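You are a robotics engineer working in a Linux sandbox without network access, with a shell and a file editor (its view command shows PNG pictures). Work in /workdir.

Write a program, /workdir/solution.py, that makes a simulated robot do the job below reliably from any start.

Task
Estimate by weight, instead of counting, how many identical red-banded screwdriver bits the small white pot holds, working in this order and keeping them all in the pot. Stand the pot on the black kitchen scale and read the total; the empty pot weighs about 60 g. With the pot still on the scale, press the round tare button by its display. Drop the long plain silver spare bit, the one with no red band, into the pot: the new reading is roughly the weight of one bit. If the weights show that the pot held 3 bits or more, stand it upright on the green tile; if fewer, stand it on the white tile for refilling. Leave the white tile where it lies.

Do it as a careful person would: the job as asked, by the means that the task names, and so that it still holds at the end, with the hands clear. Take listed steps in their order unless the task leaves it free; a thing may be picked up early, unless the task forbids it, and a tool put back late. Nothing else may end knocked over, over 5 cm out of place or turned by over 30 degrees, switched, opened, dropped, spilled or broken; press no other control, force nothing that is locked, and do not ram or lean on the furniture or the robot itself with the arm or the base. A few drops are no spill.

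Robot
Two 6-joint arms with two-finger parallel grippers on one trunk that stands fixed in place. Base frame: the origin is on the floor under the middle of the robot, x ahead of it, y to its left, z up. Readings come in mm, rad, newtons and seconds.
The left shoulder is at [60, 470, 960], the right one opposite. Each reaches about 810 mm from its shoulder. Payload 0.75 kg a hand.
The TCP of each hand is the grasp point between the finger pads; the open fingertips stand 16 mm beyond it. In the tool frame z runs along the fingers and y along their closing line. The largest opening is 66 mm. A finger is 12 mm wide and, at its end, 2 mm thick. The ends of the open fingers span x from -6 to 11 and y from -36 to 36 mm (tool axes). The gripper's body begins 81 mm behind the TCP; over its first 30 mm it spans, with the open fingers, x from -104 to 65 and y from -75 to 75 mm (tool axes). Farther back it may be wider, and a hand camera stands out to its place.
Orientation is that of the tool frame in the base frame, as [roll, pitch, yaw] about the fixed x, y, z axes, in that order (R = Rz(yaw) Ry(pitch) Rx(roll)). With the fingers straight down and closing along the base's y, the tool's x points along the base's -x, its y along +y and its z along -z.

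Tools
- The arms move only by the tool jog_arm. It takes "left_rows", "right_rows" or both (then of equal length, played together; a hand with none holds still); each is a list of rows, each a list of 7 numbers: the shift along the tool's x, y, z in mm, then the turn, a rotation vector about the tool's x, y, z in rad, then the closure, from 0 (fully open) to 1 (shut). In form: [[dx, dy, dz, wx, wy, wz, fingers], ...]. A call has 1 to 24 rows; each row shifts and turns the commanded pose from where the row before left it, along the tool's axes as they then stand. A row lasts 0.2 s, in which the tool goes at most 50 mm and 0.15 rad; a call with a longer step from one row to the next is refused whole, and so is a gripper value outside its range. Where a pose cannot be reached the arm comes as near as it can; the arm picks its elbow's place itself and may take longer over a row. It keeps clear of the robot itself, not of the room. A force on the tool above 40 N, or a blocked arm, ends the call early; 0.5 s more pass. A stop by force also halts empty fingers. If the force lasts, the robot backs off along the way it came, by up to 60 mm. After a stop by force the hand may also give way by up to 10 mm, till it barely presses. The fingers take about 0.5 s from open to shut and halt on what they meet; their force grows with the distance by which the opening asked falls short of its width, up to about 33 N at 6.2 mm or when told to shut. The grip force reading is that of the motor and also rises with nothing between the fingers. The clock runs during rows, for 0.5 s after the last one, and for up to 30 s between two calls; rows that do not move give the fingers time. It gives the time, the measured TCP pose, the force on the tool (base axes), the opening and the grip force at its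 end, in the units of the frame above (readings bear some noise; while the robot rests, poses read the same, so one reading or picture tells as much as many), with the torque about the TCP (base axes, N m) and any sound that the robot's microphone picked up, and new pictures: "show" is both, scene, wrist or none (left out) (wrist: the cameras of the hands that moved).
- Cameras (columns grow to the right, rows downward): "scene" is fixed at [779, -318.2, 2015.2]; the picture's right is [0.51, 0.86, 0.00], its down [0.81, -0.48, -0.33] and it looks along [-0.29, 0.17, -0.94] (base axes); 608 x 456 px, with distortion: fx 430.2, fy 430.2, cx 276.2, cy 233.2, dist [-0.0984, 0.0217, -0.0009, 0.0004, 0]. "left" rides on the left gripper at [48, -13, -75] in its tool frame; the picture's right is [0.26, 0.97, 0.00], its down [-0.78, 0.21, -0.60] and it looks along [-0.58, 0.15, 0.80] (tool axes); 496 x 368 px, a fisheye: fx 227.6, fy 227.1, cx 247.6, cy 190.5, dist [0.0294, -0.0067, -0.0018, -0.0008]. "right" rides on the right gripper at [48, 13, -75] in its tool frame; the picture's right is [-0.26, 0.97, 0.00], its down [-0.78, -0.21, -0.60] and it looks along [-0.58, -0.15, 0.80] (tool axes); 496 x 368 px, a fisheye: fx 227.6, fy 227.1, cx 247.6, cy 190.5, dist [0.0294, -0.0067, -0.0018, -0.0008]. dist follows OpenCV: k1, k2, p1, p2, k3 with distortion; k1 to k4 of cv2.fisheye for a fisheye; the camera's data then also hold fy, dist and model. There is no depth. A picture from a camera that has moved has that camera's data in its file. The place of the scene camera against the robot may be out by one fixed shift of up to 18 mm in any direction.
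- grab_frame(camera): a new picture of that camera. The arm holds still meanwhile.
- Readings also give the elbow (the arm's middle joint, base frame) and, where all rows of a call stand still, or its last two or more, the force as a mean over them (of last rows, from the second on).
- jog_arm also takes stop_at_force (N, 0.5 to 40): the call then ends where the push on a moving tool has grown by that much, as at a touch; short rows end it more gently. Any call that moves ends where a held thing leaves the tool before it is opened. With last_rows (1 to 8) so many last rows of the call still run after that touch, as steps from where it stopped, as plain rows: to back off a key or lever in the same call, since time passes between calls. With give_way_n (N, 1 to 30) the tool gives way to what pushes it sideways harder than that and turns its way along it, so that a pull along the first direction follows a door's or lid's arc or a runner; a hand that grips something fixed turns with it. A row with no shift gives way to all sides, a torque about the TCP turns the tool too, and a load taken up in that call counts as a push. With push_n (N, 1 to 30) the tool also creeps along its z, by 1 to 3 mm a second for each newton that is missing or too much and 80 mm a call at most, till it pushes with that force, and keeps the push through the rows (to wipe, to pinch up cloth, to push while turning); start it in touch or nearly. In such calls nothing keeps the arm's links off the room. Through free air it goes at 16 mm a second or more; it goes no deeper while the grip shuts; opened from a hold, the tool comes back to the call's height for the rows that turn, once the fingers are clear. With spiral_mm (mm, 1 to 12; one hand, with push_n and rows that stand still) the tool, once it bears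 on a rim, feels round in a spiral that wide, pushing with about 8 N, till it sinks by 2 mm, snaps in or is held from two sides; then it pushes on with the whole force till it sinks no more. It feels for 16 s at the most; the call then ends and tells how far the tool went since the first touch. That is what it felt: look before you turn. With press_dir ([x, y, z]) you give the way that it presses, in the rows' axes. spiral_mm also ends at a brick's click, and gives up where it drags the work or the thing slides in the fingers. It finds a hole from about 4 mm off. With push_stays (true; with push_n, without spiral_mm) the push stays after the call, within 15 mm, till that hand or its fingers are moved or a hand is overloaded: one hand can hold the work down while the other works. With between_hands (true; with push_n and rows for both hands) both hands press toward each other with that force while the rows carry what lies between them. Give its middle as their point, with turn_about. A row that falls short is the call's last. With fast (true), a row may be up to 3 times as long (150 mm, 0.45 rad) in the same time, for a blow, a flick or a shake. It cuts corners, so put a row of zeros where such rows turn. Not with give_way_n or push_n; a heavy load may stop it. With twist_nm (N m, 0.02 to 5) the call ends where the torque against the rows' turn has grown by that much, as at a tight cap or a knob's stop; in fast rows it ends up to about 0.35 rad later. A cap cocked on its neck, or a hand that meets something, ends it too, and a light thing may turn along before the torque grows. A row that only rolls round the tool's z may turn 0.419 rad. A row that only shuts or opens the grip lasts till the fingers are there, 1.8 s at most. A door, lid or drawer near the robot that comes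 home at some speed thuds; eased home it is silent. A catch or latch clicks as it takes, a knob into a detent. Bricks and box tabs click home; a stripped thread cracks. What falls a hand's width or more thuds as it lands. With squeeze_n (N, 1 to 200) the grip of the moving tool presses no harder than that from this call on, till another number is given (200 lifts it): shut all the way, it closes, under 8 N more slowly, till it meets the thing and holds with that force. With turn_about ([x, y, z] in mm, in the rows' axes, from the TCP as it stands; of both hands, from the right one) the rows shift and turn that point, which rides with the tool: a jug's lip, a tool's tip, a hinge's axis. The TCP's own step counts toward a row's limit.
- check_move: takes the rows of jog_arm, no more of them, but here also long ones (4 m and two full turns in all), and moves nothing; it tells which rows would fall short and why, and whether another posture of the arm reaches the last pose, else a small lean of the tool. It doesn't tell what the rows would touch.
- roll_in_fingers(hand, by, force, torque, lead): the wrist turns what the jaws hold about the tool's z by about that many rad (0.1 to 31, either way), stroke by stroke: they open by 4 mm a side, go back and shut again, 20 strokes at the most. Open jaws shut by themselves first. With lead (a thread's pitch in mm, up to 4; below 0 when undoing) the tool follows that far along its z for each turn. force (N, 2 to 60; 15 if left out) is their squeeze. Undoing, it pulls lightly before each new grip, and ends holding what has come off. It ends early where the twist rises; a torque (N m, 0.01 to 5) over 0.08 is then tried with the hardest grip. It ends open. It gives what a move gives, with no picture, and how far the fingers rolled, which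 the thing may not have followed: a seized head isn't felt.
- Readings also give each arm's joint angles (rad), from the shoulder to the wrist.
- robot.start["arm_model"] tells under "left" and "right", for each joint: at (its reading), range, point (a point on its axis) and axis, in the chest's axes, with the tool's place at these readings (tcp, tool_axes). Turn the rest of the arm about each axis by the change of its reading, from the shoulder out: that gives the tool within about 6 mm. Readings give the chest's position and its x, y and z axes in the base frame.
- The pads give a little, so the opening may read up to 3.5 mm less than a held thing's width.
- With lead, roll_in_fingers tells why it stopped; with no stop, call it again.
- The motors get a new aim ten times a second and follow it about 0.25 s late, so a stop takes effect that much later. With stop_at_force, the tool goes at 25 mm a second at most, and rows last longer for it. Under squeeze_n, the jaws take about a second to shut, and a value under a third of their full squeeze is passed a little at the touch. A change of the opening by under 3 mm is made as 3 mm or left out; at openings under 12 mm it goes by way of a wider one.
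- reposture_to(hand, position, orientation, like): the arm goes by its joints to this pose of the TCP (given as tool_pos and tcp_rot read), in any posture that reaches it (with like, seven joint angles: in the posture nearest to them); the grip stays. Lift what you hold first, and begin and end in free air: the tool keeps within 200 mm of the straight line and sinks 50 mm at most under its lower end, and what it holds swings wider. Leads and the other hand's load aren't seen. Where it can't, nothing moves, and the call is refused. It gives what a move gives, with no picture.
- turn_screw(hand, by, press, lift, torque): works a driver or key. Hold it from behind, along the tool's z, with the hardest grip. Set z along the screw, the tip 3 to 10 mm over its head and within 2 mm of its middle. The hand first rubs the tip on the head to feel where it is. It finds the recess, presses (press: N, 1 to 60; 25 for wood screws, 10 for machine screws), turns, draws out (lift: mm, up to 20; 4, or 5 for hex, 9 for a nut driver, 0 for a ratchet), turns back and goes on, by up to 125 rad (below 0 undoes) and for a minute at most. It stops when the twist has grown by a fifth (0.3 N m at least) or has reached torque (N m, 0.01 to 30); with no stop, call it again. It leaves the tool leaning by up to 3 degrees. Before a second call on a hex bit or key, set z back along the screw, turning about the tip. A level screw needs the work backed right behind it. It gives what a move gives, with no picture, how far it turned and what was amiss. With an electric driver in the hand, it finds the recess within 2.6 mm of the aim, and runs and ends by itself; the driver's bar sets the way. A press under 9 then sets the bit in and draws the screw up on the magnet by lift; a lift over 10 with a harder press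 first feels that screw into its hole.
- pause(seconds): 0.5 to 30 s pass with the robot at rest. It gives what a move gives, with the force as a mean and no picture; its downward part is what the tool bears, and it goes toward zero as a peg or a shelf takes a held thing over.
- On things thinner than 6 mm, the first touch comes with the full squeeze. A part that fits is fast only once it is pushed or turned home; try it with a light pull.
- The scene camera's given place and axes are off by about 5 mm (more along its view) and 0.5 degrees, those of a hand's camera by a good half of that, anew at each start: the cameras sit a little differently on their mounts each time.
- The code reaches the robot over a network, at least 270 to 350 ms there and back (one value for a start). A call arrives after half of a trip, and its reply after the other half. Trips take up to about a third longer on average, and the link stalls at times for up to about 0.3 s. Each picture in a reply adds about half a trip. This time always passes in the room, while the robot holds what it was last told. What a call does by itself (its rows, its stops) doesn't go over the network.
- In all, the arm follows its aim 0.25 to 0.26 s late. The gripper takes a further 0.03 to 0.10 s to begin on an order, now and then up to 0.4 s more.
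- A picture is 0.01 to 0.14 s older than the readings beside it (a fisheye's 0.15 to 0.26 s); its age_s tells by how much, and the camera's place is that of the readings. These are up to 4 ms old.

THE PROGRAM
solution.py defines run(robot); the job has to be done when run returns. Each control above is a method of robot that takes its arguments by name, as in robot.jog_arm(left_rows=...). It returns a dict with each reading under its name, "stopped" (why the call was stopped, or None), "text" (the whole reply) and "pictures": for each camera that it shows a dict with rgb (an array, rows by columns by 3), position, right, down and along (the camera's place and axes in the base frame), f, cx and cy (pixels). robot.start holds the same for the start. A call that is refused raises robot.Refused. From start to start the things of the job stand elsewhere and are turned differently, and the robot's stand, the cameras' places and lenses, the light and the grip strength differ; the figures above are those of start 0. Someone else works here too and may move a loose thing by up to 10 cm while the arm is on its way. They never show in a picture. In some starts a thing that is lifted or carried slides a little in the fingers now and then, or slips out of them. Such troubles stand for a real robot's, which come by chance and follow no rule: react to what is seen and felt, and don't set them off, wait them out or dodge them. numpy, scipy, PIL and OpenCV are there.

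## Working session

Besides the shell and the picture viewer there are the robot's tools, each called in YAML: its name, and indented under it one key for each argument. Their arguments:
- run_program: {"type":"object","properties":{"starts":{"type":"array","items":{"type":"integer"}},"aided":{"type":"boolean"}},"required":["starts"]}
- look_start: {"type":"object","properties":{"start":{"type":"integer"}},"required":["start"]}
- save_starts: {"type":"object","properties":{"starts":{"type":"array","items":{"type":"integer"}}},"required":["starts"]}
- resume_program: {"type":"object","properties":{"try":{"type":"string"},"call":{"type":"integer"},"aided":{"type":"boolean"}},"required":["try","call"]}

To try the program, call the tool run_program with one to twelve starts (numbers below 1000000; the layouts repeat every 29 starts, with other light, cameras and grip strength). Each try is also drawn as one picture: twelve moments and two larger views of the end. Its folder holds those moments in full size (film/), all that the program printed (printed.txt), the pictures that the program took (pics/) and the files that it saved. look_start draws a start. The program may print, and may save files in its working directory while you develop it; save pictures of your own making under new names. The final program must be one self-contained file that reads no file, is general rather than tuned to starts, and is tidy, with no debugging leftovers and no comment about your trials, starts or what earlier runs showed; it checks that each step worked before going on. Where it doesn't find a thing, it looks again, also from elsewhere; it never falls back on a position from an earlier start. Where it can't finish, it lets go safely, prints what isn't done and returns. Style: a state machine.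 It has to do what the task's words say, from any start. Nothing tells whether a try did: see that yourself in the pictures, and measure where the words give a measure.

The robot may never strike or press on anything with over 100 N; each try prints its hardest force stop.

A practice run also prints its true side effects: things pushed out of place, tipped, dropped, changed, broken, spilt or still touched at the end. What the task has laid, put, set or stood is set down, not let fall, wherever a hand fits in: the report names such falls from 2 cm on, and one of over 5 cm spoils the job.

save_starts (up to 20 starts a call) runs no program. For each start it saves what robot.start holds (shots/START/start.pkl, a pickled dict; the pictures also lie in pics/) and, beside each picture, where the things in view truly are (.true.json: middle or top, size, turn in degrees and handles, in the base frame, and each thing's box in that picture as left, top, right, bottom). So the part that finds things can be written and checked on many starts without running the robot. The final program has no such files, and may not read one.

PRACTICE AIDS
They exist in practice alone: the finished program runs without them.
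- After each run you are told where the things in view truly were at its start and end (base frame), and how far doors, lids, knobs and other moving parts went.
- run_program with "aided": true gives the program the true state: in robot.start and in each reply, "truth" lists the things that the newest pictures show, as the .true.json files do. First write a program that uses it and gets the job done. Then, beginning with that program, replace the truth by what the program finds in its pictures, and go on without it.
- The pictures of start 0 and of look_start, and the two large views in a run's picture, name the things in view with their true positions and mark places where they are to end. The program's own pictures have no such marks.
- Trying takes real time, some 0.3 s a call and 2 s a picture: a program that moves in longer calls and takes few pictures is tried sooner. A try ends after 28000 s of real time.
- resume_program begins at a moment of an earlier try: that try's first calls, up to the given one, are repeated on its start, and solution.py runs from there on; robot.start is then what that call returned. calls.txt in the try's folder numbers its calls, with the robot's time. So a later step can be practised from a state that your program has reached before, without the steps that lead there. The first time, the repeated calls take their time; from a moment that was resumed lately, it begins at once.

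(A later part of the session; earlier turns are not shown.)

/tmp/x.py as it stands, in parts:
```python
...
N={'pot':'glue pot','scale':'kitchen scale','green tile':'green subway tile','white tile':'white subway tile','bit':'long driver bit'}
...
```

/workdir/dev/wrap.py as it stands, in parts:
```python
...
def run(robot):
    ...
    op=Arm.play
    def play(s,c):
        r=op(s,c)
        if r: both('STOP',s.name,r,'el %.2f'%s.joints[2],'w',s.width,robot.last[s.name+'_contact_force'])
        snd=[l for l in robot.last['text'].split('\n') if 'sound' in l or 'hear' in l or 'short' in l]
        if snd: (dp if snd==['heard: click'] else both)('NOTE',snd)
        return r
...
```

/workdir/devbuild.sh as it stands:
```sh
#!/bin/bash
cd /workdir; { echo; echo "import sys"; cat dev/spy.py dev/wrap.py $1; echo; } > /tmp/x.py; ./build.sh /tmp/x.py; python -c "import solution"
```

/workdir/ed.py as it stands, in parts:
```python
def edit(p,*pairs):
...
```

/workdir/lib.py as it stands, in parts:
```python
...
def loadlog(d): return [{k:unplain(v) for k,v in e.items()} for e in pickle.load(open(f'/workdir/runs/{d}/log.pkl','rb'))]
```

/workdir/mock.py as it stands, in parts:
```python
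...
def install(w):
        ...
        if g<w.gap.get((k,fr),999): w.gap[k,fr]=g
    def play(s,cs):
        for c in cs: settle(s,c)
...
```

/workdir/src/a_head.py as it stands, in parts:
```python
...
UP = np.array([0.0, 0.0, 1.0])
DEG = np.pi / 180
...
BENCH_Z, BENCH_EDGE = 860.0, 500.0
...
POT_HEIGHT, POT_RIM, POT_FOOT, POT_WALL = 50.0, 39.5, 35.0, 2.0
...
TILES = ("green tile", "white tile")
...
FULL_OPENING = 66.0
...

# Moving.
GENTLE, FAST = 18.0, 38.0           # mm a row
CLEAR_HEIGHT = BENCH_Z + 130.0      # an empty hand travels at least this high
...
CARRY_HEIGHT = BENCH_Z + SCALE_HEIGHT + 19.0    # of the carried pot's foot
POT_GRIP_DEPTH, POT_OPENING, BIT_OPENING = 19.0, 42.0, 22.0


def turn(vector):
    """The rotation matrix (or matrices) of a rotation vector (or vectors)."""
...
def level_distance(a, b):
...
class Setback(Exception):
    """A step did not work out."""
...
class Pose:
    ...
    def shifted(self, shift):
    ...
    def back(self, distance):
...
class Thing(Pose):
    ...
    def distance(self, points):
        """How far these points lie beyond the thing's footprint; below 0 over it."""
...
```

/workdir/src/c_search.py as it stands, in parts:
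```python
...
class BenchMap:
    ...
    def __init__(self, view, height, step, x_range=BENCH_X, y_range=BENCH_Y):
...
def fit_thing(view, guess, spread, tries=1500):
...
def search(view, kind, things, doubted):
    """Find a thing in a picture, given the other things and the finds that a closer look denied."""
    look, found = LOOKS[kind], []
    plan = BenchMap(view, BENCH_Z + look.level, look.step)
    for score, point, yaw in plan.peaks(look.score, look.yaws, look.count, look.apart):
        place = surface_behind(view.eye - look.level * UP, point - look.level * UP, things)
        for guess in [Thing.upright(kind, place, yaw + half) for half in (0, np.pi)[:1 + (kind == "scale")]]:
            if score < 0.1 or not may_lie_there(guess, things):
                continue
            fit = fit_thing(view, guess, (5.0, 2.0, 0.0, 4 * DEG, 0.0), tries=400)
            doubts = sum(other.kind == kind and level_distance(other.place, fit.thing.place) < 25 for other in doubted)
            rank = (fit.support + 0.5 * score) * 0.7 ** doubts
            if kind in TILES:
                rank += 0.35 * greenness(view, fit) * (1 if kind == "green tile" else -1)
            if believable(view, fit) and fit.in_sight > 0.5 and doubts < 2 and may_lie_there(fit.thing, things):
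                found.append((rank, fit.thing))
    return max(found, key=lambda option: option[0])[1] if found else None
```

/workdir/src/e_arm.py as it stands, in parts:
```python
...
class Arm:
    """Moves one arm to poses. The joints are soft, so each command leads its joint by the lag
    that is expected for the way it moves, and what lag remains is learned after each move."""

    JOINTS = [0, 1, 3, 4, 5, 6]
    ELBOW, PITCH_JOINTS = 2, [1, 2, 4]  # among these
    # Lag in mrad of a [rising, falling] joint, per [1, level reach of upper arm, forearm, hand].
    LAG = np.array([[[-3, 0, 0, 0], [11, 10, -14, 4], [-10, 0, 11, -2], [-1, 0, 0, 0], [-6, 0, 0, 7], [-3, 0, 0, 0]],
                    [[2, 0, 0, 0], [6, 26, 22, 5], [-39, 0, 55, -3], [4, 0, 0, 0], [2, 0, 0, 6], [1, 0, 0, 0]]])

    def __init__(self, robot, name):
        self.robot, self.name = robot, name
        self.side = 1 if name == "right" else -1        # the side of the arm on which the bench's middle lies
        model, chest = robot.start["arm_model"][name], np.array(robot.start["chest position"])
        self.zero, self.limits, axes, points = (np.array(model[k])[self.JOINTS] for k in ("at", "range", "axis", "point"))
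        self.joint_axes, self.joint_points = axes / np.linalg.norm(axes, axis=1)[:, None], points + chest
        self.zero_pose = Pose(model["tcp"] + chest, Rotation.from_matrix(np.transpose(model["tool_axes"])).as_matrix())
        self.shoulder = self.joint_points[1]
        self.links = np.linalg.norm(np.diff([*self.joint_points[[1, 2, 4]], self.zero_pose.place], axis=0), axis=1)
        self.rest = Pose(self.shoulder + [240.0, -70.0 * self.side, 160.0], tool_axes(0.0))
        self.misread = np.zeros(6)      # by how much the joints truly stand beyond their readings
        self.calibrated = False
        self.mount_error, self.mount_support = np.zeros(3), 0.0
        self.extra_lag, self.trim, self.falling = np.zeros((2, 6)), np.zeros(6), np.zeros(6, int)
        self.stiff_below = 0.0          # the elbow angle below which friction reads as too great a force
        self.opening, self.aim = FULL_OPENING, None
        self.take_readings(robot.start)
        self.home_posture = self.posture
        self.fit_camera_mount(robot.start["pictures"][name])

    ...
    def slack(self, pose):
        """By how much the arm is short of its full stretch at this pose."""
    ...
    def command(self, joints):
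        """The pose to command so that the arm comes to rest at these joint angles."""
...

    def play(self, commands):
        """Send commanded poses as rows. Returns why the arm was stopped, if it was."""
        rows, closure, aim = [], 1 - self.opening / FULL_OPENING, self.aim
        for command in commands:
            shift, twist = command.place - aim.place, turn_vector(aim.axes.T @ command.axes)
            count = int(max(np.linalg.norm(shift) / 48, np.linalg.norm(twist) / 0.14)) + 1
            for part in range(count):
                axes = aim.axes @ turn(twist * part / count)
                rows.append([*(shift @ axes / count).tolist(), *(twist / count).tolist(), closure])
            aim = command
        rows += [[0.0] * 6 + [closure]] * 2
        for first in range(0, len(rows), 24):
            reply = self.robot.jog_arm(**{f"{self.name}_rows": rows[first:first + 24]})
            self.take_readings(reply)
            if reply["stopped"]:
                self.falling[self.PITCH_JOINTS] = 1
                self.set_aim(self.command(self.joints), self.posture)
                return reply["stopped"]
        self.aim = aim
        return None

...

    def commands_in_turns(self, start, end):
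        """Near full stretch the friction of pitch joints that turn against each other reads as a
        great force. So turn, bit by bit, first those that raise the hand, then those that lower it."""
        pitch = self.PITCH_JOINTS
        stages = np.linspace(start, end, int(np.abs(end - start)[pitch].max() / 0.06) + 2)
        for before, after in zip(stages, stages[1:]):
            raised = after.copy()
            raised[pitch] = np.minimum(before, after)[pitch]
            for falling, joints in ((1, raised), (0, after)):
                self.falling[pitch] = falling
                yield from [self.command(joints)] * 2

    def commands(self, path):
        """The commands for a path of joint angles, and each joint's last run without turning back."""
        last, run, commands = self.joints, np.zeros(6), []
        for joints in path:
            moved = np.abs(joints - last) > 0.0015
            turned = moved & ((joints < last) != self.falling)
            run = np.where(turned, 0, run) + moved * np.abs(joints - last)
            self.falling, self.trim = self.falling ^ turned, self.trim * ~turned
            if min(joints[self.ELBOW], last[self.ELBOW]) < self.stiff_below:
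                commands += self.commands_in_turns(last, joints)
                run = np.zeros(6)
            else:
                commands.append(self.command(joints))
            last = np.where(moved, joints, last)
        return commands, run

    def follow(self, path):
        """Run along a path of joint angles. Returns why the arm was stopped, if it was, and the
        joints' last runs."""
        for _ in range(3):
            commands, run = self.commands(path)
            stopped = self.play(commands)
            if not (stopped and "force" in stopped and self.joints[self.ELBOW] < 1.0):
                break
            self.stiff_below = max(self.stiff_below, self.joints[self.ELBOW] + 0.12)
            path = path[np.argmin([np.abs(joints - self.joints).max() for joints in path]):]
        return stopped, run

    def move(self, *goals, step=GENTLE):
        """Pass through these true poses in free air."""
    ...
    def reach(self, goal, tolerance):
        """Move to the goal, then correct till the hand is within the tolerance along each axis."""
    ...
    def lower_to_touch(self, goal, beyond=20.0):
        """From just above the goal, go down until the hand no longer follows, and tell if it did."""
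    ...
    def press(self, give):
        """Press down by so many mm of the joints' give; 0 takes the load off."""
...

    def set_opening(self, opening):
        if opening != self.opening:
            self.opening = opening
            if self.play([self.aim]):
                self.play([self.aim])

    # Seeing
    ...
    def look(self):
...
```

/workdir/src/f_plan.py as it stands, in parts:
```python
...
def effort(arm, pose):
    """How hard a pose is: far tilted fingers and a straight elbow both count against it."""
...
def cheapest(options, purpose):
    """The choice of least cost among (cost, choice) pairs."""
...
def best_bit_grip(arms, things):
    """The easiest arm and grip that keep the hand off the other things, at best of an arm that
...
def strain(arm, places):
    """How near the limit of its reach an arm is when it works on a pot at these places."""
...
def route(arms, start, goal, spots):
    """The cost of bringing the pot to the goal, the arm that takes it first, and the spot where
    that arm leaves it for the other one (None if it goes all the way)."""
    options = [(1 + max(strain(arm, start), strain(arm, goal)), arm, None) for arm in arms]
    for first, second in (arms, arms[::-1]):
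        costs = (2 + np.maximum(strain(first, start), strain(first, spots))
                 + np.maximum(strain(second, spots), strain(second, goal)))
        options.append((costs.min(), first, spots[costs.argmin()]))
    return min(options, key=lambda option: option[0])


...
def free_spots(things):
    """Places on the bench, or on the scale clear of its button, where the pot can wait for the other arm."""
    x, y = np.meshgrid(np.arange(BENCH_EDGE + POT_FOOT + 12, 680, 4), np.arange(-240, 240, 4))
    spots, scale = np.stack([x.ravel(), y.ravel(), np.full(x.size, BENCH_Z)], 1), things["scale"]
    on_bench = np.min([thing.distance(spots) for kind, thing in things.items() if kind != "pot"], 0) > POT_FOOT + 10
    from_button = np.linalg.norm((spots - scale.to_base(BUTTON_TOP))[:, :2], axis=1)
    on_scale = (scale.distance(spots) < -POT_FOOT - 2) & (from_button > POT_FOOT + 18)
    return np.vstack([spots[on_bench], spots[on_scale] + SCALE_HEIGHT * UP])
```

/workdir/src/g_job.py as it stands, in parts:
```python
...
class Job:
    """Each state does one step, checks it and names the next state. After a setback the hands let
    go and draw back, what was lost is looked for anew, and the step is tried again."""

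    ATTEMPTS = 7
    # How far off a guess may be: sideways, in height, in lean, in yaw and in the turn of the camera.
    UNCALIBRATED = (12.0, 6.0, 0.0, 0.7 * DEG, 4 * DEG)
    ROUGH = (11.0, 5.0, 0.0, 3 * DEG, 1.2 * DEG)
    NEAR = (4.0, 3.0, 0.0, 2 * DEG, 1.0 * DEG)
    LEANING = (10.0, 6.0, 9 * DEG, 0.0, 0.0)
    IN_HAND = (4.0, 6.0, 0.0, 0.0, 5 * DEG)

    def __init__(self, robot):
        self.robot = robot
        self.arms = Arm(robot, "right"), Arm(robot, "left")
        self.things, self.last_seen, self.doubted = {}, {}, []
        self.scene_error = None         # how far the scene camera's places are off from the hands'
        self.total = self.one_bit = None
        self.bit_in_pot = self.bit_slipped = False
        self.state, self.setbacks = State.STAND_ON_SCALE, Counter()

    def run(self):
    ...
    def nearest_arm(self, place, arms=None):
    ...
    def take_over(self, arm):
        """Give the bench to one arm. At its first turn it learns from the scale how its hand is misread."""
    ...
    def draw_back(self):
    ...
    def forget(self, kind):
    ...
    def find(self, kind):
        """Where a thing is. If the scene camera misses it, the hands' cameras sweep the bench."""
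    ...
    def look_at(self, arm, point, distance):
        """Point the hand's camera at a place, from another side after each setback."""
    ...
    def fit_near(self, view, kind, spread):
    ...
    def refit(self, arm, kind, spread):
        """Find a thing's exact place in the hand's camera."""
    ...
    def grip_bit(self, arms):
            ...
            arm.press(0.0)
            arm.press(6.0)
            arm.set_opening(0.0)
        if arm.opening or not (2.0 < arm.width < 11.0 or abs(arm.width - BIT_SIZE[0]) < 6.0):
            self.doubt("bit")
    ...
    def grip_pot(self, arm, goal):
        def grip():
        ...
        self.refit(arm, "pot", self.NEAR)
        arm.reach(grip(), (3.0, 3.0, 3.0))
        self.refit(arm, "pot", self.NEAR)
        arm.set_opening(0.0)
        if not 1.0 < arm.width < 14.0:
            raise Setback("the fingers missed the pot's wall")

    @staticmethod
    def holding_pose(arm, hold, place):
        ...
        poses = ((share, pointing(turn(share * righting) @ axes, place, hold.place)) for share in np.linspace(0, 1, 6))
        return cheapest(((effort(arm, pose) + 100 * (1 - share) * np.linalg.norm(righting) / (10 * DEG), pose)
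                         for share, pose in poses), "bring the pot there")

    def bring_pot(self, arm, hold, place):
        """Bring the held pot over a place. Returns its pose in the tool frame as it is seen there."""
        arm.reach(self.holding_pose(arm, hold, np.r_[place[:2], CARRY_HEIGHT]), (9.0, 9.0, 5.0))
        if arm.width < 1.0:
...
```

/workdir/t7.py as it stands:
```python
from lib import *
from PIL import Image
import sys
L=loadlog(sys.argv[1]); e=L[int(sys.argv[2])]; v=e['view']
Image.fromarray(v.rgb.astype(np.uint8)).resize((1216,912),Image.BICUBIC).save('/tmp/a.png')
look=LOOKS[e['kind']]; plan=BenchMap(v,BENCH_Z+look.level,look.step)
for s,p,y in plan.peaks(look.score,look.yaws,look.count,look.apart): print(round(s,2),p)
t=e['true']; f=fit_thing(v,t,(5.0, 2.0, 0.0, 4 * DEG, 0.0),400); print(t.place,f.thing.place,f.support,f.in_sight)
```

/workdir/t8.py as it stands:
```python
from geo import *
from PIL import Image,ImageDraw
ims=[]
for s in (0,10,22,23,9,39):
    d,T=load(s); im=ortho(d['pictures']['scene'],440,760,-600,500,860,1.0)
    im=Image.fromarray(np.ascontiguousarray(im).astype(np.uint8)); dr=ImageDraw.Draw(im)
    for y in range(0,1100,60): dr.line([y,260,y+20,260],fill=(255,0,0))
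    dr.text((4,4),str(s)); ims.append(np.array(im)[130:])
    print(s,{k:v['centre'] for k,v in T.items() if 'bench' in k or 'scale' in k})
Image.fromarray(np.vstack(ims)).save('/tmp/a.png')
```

View /tmp/a.png

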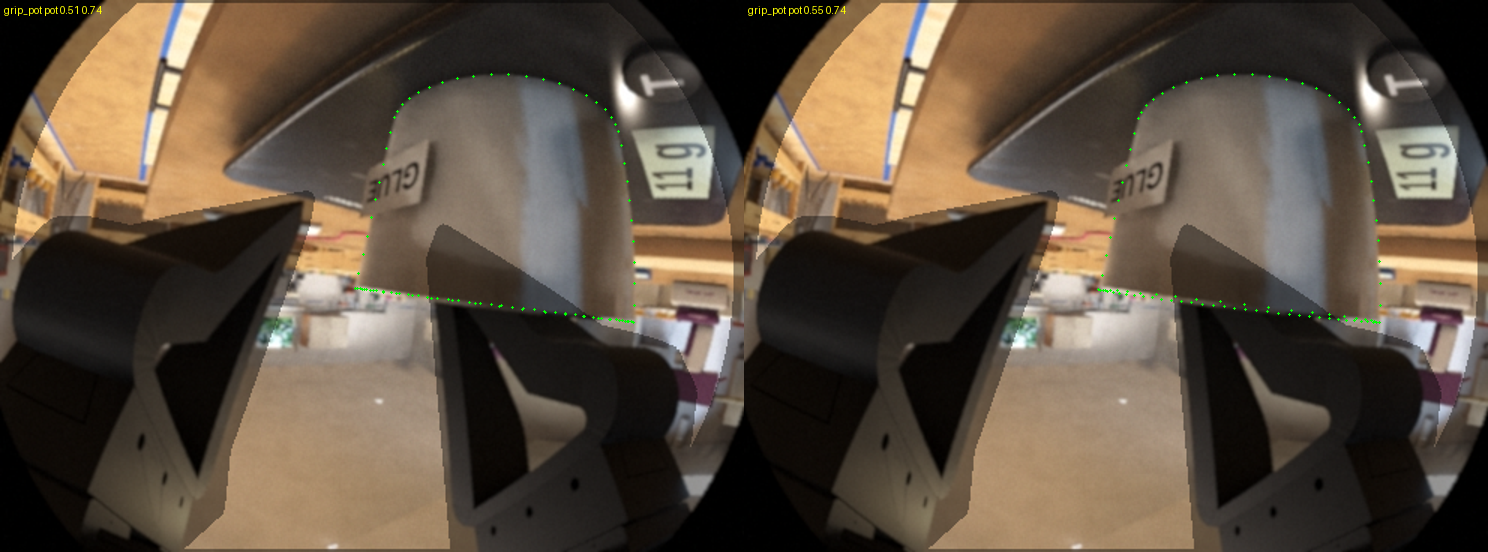

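View /tmp/b.png

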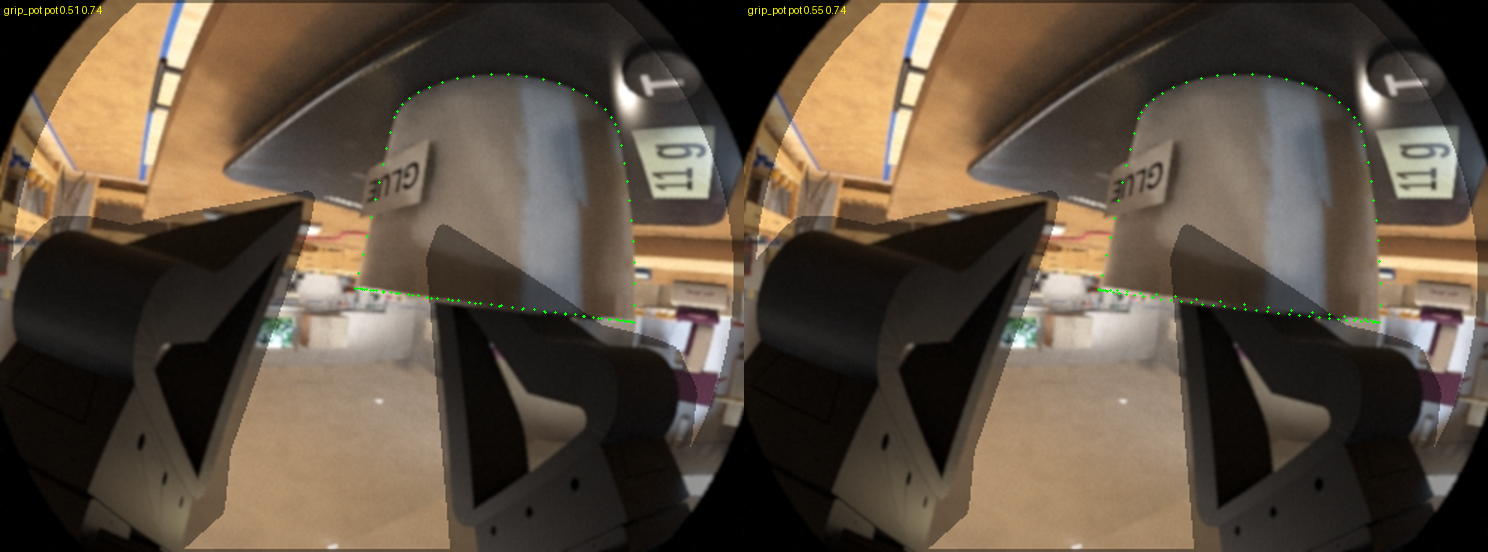

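```bash
cd /workdir && sed -i "s/v\['centre'\] for/v.get('centre') for/" t8.py && python t8.py
```

```text
0 {'kitchen scale pan': None, 'kitchen scale tare button': [565.0, 219.0, 879.0], 'kitchen scale': [620.0, 133.0, 869.0]}
10 {'kitchen scale pan': None, 'kitchen scale tare button': [599.0, 6.0, 879.0]}
22 {'kitchen scale pan': None, 'kitchen scale tare button': [565.0, -34.0, 879.0]}
23 {'kitchen scale pan': None, 'kitchen scale tare button': [565.0, -56.0, 879.0]}
9 {'kitchen scale pan': None, 'kitchen scale tare button': [565.0, 6.0, 879.0], 'kitchen scale': [620.0, -80.0, 869.0]}
39 {'kitchen scale pan': None, 'kitchen scale tare button': [599.0, 6.0, 879.0]}
```

View /tmp/a.png

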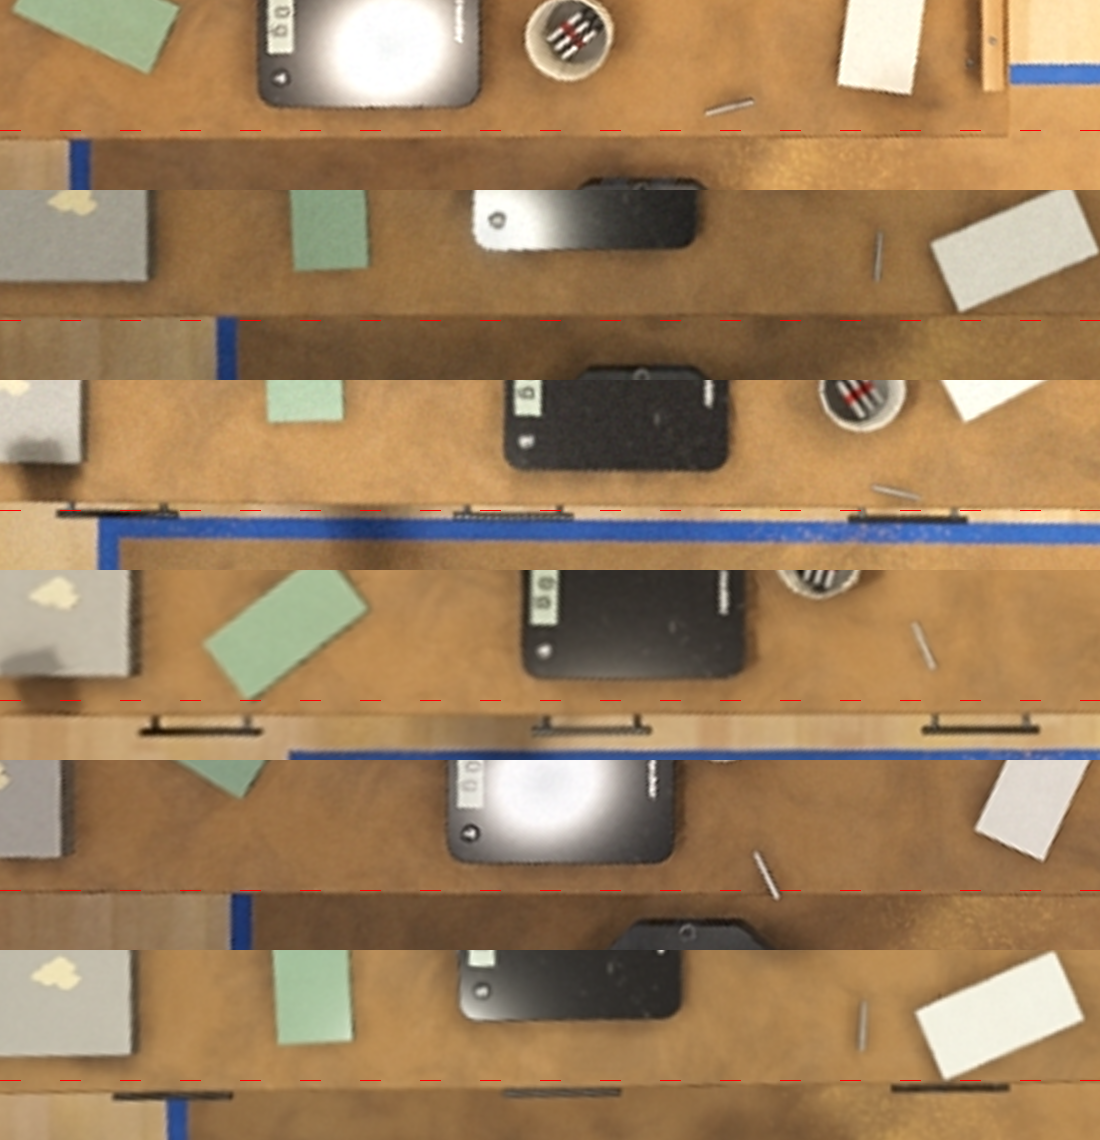

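```bash
cd /workdir && python - <<'E'
from ed import edit
import re
s=open('src/e_arm.py').read()
a=s.index('    def commands_in_turns'); b=s.index('    def commands(self, path)')
open('src/e_arm.py','w').write(s[:a]+s[b:])
edit('src/e_arm.py',
('''        self.stiff_below = 0.0          # the elbow angle below which friction reads as too great a force
''',''),
('''    ELBOW, PITCH_JOINTS = 2, [1, 2, 4]  # among these
''',''),
('''                self.falling[self.PITCH_JOINTS] = 1
''','''                self.falling, self.trim = np.ones(6, int), np.zeros(6)
'''),
('''            self.falling, self.trim = self.falling ^ turned, self.trim * ~turned
            if min(joints[self.ELBOW], last[self.ELBOW]) < self.stiff_below:
                commands += self.commands_in_turns(last, joints)
                run = np.zeros(6)
            else:
                commands.append(self.command(joints))
            last = np.where(moved, joints, last)
''','''            last = np.where(moved, joints, last)
            self.falling, self.trim = self.falling ^ turned, self.trim * ~turned
            commands.append(self.command(joints))
'''),
('''        for _ in range(3):
            commands, run = self.commands(path)
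            stopped = self.play(commands)
            if not (stopped and "force" in stopped and self.joints[self.ELBOW] < 1.0):
                break
            self.stiff_below = max(self.stiff_below, self.joints[self.ELBOW] + 0.12)
''','''        for _ in range(7):
            commands, run = self.commands(path)
            stopped = self.play(commands)
            # Near full stretch the joints' friction alone can read as a force.
            if not (stopped and "force" in stopped and self.slack(self.pose) < 60):
                break
'''))
edit('src/f_plan.py',
('''    options = [(1 + max(strain(arm, start), strain(arm, goal)), arm, None) for arm in arms]
    for first, second in (arms, arms[::-1]):
        costs = (2 + np.maximum(strain(first, start), strain(first, spots))
                 + np.maximum(strain(second, spots), strain(second, goal)))
''','''    def leg(arm, source, target):
        # The lifted pot sags in the fingers, which shortens the reach for setting it down.
        return 1 + np.maximum(strain(arm, source), 2.5 * strain(arm, target))

    options = [(leg(arm, start, goal), arm, None) for arm in arms]
    for first, second in (arms, arms[::-1]):
        costs = leg(first, start, spots) + leg(second, spots, goal)
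'''),
('np.arange(BENCH_EDGE + POT_FOOT + 12, 680, 4), np.arange(-240, 240, 4)','np.arange(BENCH_EDGE + POT_FOOT + 6, 680, 3), np.arange(-240, 240, 3)'),
('(scale.distance(spots) < -POT_FOOT - 2) & (from_button > POT_FOOT + 18)','(scale.distance(spots) < -0.8 * POT_FOOT) & (from_button > POT_FOOT + 17)'))
edit('src/g_job.py',
('''        return cheapest(((effort(arm, pose) + 100 * (1 - share) * np.linalg.norm(righting) / (10 * DEG), pose)
''','''        return cheapest(((effort(arm, pose) + ((1 - share) * np.linalg.norm(righting) / (1.5 * DEG)) ** 2, pose)
'''),
('(9.0, 9.0, 5.0)','(9.0, 9.0, 6.0)'),
('''        arm.reach(grip(), (3.0, 3.0, 3.0))
        self.refit(arm, "pot", self.NEAR)
''','''        arm.reach(grip(), (3.0, 3.0, 3.0))
        fit = self.fit_near(arm.look(), "pot", self.NEAR)
        if fit.support < 0.35:
            self.forget("pot")
            raise Setback("the pot is not between the fingers")
        self.things["pot"] = fit.thing
'''))
E
python t7.py 022_start12 43
```

```text
0.99 [581. -37. 905.]
0.6 [677. 263. 905.]
0.5 [ 653. -103.  905.]
0.47 [608.  11. 905.]
0.36 [797. 272. 905.]
0.35 [626. -13. 905.]
0.31 [794. 335. 905.]
0.21 [683. 293. 905.]
[582. -35. 878.] [586.8 -31.  879.7] 0.46865706911247557 1.0
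```

View /tmp/a.png

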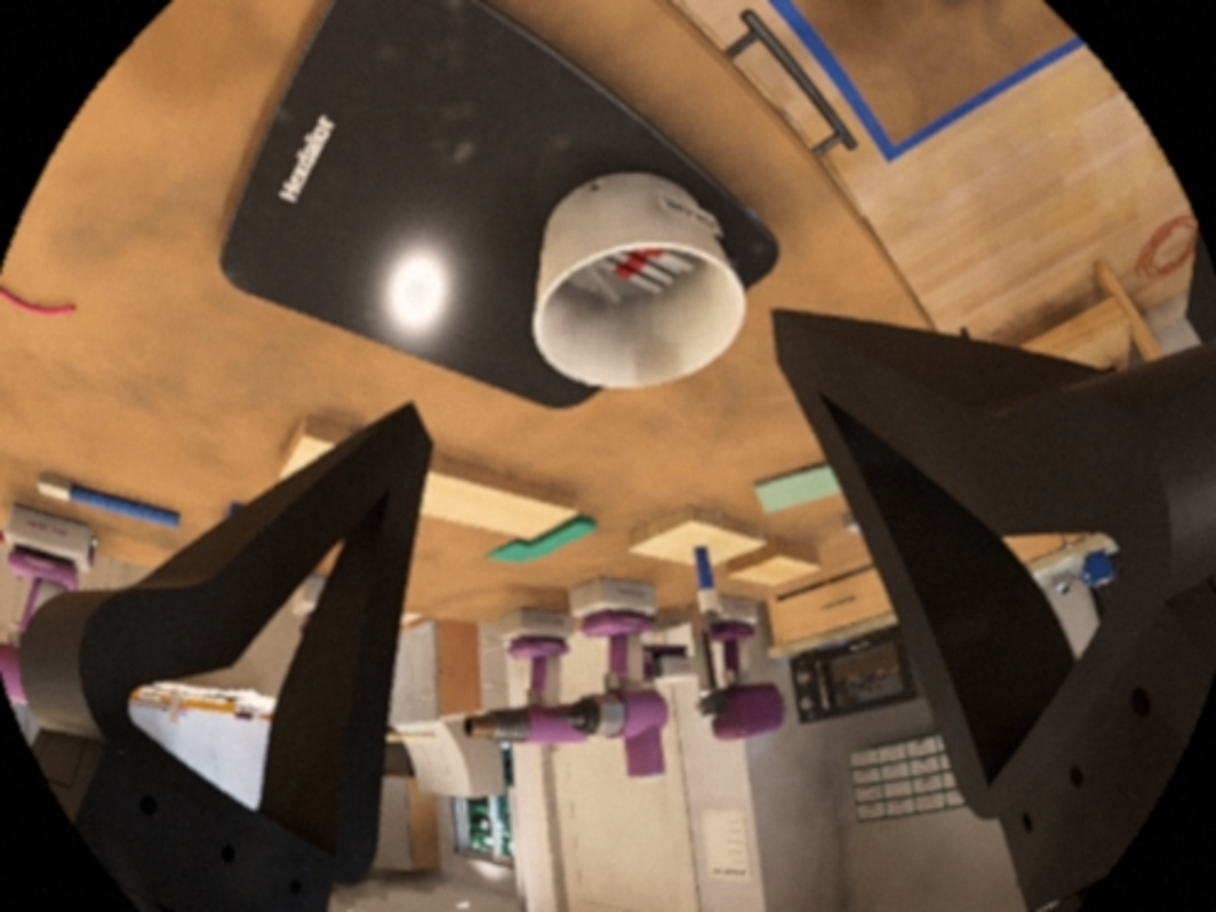

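```bash
cd /workdir && python - <<'E'
from ed import edit
s=open('src/g_job.py').read()
a=s.index('    # How far off a guess may be'); b=s.index('\n    def __init__(self, robot):')
s=s[:a]+s[b:]
for n in('UNCALIBRATED','ROUGH','NEAR','LEANING','IN_HAND'): s=s.replace('self.'+n,n)
open('src/g_job.py','w').write(s)
edit('src/a_head.py',('''# Moving.
''','''# How far off a guess may be: sideways, in height, in lean, in yaw and in the turn of the camera.
FROM_ABOVE = (5.0, 2.0, 0.0, 4 * DEG, 0.0)
UNCALIBRATED = (12.0, 6.0, 0.0, 0.7 * DEG, 4 * DEG)
ROUGH = (11.0, 5.0, 0.0, 3 * DEG, 1.2 * DEG)
NEAR = (4.0, 3.0, 0.0, 2 * DEG, 1.0 * DEG)
LEANING = (10.0, 6.0, 9 * DEG, 0.0, 0.0)
IN_HAND = (4.0, 6.0, 0.0, 0.0, 5 * DEG)

# Moving.
'''))
edit('src/c_search.py',('''            fit = fit_thing(view, guess, (5.0, 2.0, 0.0, 4 * DEG, 0.0), tries=400)
''','''            fit = fit_thing(view, guess, *((ROUGH, 1000) if view.from_hand else (FROM_ABOVE, 400)))
'''))
E
cat > t9.py <<'E'
from lib import *
import sys,glob,time
# search for the pot in all hand views taken on the way in (grip_pot first look, after release)
ok=bad=0
for d in sorted(glob.glob('runs/0*/log.pkl'))[-14:]:
    L=loadlog(d.split('/')[1]); sc=[e['true'] for e in L if e['kind']=='scale' and e['true'] is not None]
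    for i,e in enumerate(L):
        v=e['view']
        if e['kind']=='pot' and v.from_hand and e['true'] is not None and (e['tag']=='search' or (e['tag'] in('grip_pot','carry_pot') and e['fit'].in_sight>.97 and e['spread'][2]==0)):
            things={'scale':sc[0]}
            for k in TILES:
                tt=[x['true'] for x in L if x['kind']==k and x['true'] is not None]
                if tt: things[k]=tt[0]
            t0=time.time(); r=search(v,'pot',things,[])
            good=r is not None and level_distance(r.place,e['true'].place)<25
            ok+=good; bad+=not good
            if not good: print(d,i,e['tag'],r and r.place,e['true'].place,'%.1fs'%(time.time()-t0))
print(ok,bad)
E
python t9.py; python mock.py 0 29 0
```

```text
runs/017_start0/log.pkl 46 grip_pot None [588. 123. 878.] 0.8s
runs/017_start0/log.pkl 49 grip_pot None [588. 123. 878.] 0.8s
runs/017_start0/log.pkl 52 search None [588. 123. 878.] 0.8s
runs/017_start0/log.pkl 53 search None [588. 123. 878.] 0.8s
runs/017_start0/log.pkl 54 search None [588. 123. 878.] 0.8s
runs/017_start15/log.pkl 36 grip_pot None [573. -54. 878.] 0.8s
75 6
1 1 {} {('pot', 'grip_pot'): np.float64(-0.3), ('pot', 'carry_pot'): np.float64(2.3)} slack 31
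9 9 {} {('pot', 'grip_pot'): np.float64(1.6)} slack 29
12 12 {} {('pot', 'grip_pot'): np.float64(1.6)} slack 27
15 15 {} {('pot', 'grip_pot'): np.float64(1.7)} slack 31
[(('carries', 2), 3), (('carries', 3), 26), (('grips', 1), 27), (('grips', 2), 2), (('ok', True), 29), (('slack', 10), 1), (('slack', 20), 9), (('slack', 30), 19)]
{('pot', 'grip_pot'): 0, ('scale', 'grip_pot'): 10, ('pot', 'carry_pot'): 2, ('pot', 'read_scale'): 14, ('pot', 'drop_bit'): 9}
```

```bash
cd /workdir && cat > solution.py <<'E'
def run(robot):
    r=robot.jog_arm(right_rows=[[0,0,0,0,0,0,1.0]]*3,squeeze_n=12)
    print({k:r[k] for k in r if k.startswith('right_') and 'joint' not in k and 'elbow' not in k},r['clock'])
    r=robot.jog_arm(right_rows=[[0,0,-15,0,0,0,1.0]]*3,show='wrist')
    print({k:r[k] for k in r if k.startswith('right_') and 'joint' not in k and 'elbow' not in k})
    print([ (t['centre'],t['yaw'],t['foot_top_z']) for t in r['truth'] if t['name']=='long driver bit'])
E
```

```text
(no output)
```

resume_program:
  try: "017_start7"
  call: 69
  aided: true

```text
start 7: the program ran to its end; ended at 134 s after 2 calls; force stops 0; side effects: tin bit is still touched; picture: runs/023_start7/film.png
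truly, at the start (base frame, mm): glue pot middle [567.0, -33.0, 885.0], turned 179.0 degrees; kitchen scale pan top [620.0, 114.0, 878.0], turned 180.0 degrees; kitchen scale tare button middle [565.0, 218.0, 879.0], slid to -0.0 (shut 0.0, open 2.0); long driver bit middle [536.0, -185.0, 863.0], turned -143.0 degrees; green subway tile middle [622.0, 335.0, 864.0], turned 95.0 degrees; white subway tile middle [686.0, -412.0, 864.0], turned 71.0 degrees; kitchen scale middle [620.0, 132.0, 869.0], turned 180.0 degrees; driver bit middle [572.0, -22.0, 873.0], turned 179.0 degrees; driver bit middle [572.0, -33.0, 873.0], turned 179.0 degrees; driver bit middle [571.0, -44.0, 873.0], turned 179.0 degrees
truly, at the end (base frame, mm): glue pot middle [596.0, 98.0, 903.0], turned -165.0 degrees; kitchen scale pan top [620.0, 114.0, 878.0], turned -180.0 degrees; kitchen scale tare button middle [565.0, 218.0, 879.0], slid to -0.0 (shut 0.0, open 2.0); long driver bit middle [532.0, -194.0, 877.0], turned -143.0 degrees; green subway tile middle [622.0, 335.0, 864.0], turned 95.0 degrees; white subway tile middle [686.0, -412.0, 864.0], turned 71.0 degrees; trim bench right drawer middle [681.0, -327.0, 719.0], slid to 0.0 (shut 0.0, open 360.0); driver bit middle [598.0, 88.0, 891.0], turned -161.0 degrees; driver bit middle [597.0, 98.0, 885.0], turned -153.0 degrees; pink string line middle [780.0, -359.0, 862.0]; driver bit middle [589.0, 102.0, 885.0], turned -153.0 degrees; driver bit middle [593.0, 112.0, 885.0], turned -153.0 degrees; driver bit middle [586.0, 116.0, 886.0], turned -151.0 degrees; kitchen scale middle [620.0, 132.0, 869.0], turned -180.0 degrees; trim bench middle drawer middle [681.0, 100.0, 719.0], slid to 0.0 (shut 0.0, open 360.0); maple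 rail middle [850.0, 70.0, 869.0], turned -90.0 degrees
truly, parts that move: kitchen scale tare button slides from 0 (shut) to 2 (open) mm: -0 at the start, -0 to -0 on the way, -0 at the end; trim bench right drawer slides from 0 (shut) to 360 (open) mm: 0 at the start, 0 to 0 on the way, 0 at the end; trim bench middle drawer slides from 0 (shut) to 360 (open) mm: 0 at the start, 0 to 0 on the way, 0 at the end
{'right_tool_pos': [544.4, -193.0, 875.0], 'right_tcp_rot': [-3.126, 0.07, -2.445], 'right_contact_force': [-0.3, -2.6, 9.7], 'right_mean force': [5.55, 1.34, 12.19], 'right_torque': [-0.12, 0.01, 0.03], 'right_width': 5.5, 'right_grasp_force': 15.0} 131.9
{'right_tool_pos': [535.8, -195.3, 888.1], 'right_tcp_rot': [-3.14, 0.014, -2.443], 'right_contact_force': [-1.8, -2.3, -8.2], 'right_torque': [0.07, -0.38, 0.06], 'right_width': 5.5, 'right_grasp_force': 14.7}
[([532.0, -194.0, 876.0], -143.0, [872.0, 881.0])]
```

```bash
cd /workdir && python - <<'E'
from ed import edit
edit('src/e_arm.py',
('    def play(self, commands):','    def play(self, commands, **options):'),
('''self.robot.jog_arm(**{f"{self.name}_rows": rows[first:first + 24]})''','''self.robot.jog_arm(**{f"{self.name}_rows": rows[first:first + 24]}, **options)'''),
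('''    def set_opening(self, opening):
        if opening != self.opening:
            self.opening = opening
            if self.play([self.aim]):
                self.play([self.aim])
''','''    def set_opening(self, opening, squeeze=FULL_SQUEEZE):
        if opening != self.opening:
            self.opening = opening
            if self.play([self.aim], squeeze_n=squeeze):
                self.play([self.aim], squeeze_n=squeeze)
'''))
edit('src/a_head.py',('''POT_GRIP_DEPTH, POT_OPENING, BIT_OPENING = 19.0, 42.0, 22.0
''','''POT_GRIP_DEPTH, POT_OPENING, BIT_OPENING = 19.0, 42.0, 22.0
FULL_SQUEEZE, BIT_SQUEEZE = 200.0, 12.0         # N; a hard pinch can shoot the bit out of the fingertips
'''))
edit('src/g_job.py',('''            arm.press(6.0)
            arm.set_opening(0.0)
''','''            arm.press(6.0)
            arm.set_opening(0.0, BIT_SQUEEZE)
'''))
edit('dev/wrap.py',('''    def play(s,c):
        r=op(s,c)''','''    def play(s,c,**k):
        r=op(s,c,**k)'''))
edit('mock.py',('def play(s,cs):','def play(s,cs,**k):'))
E
cat > dev/h_rep.py <<'E'
def HOOK(robot):
    def go(j):
        rng=np.random.default_rng(1); res=[]
        arm=j.nearest_arm(j.find('bit').place); j.find('scale'); j.take_over(arm)
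        j.look_at(arm,j.things['bit'].place,90.0)
        def locate():
            try: j.refit(arm,'bit',ROUGH)
            except Setback:
                j.find('bit'); j.look_at(arm,j.things['bit'].place,90.0); j.refit(arm,'bit',ROUGH)
        locate()
        for n in range(18):
            v=n%3
            try:
                _,grip=best_bit_grip([arm],j.things)
                grip.axes=grip.axes@turn([rng.normal()*2.5*DEG,0,0])
                arm.opening=FULL_OPENING
                arm.move(grip.pose(j.things['bit']).back(35)); locate()
                pose=grip.pose(j.things['bit']); pose=pose.shifted(pose.axes[:,1]*[1,1,0]*rng.normal()*1.5)
                b0=np.array(TR[N['bit']]['centre'])
                arm.set_opening(grip.opening); arm.reach(pose.shifted(10*UP),(2.,2.,6.)); arm.lower_to_touch(pose)
                if v<2: arm.opening=grip.release; arm.press(0.0); arm.press(6.0)
                arm.set_opening(0.0,[200,12,12][v]); w=arm.width; at=arm.pose
                ok=2<w<11 or abs(w-50)<6
                arm.move(at.shifted(10*UP)); w2=arm.width
                if w2>2:
                    arm.lower_to_touch(at); arm.press(-2.0)
                arm.set_opening(grip.release); arm.move(arm.pose.back(30)); arm.look()
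                res.append((v,w,w2,int(np.linalg.norm(np.array(TR[N['bit']]['centre'])-b0))))
            except Setback as e: res.append((v,str(e)[:40])); j.draw_back(); j.find('bit'); j.look_at(arm,j.things['bit'].place,90.0); locate()
        for v in range(3): builtins.print(v,[r[1:] for r in res if r[0]==v])
    def run_(j):
        try: go(j)
        except Setback as e: print(e)
        j.draw_back()
    Job.run=run_
E
./devbuild.sh dev/h_rep.py
```

```text
(no output)
```

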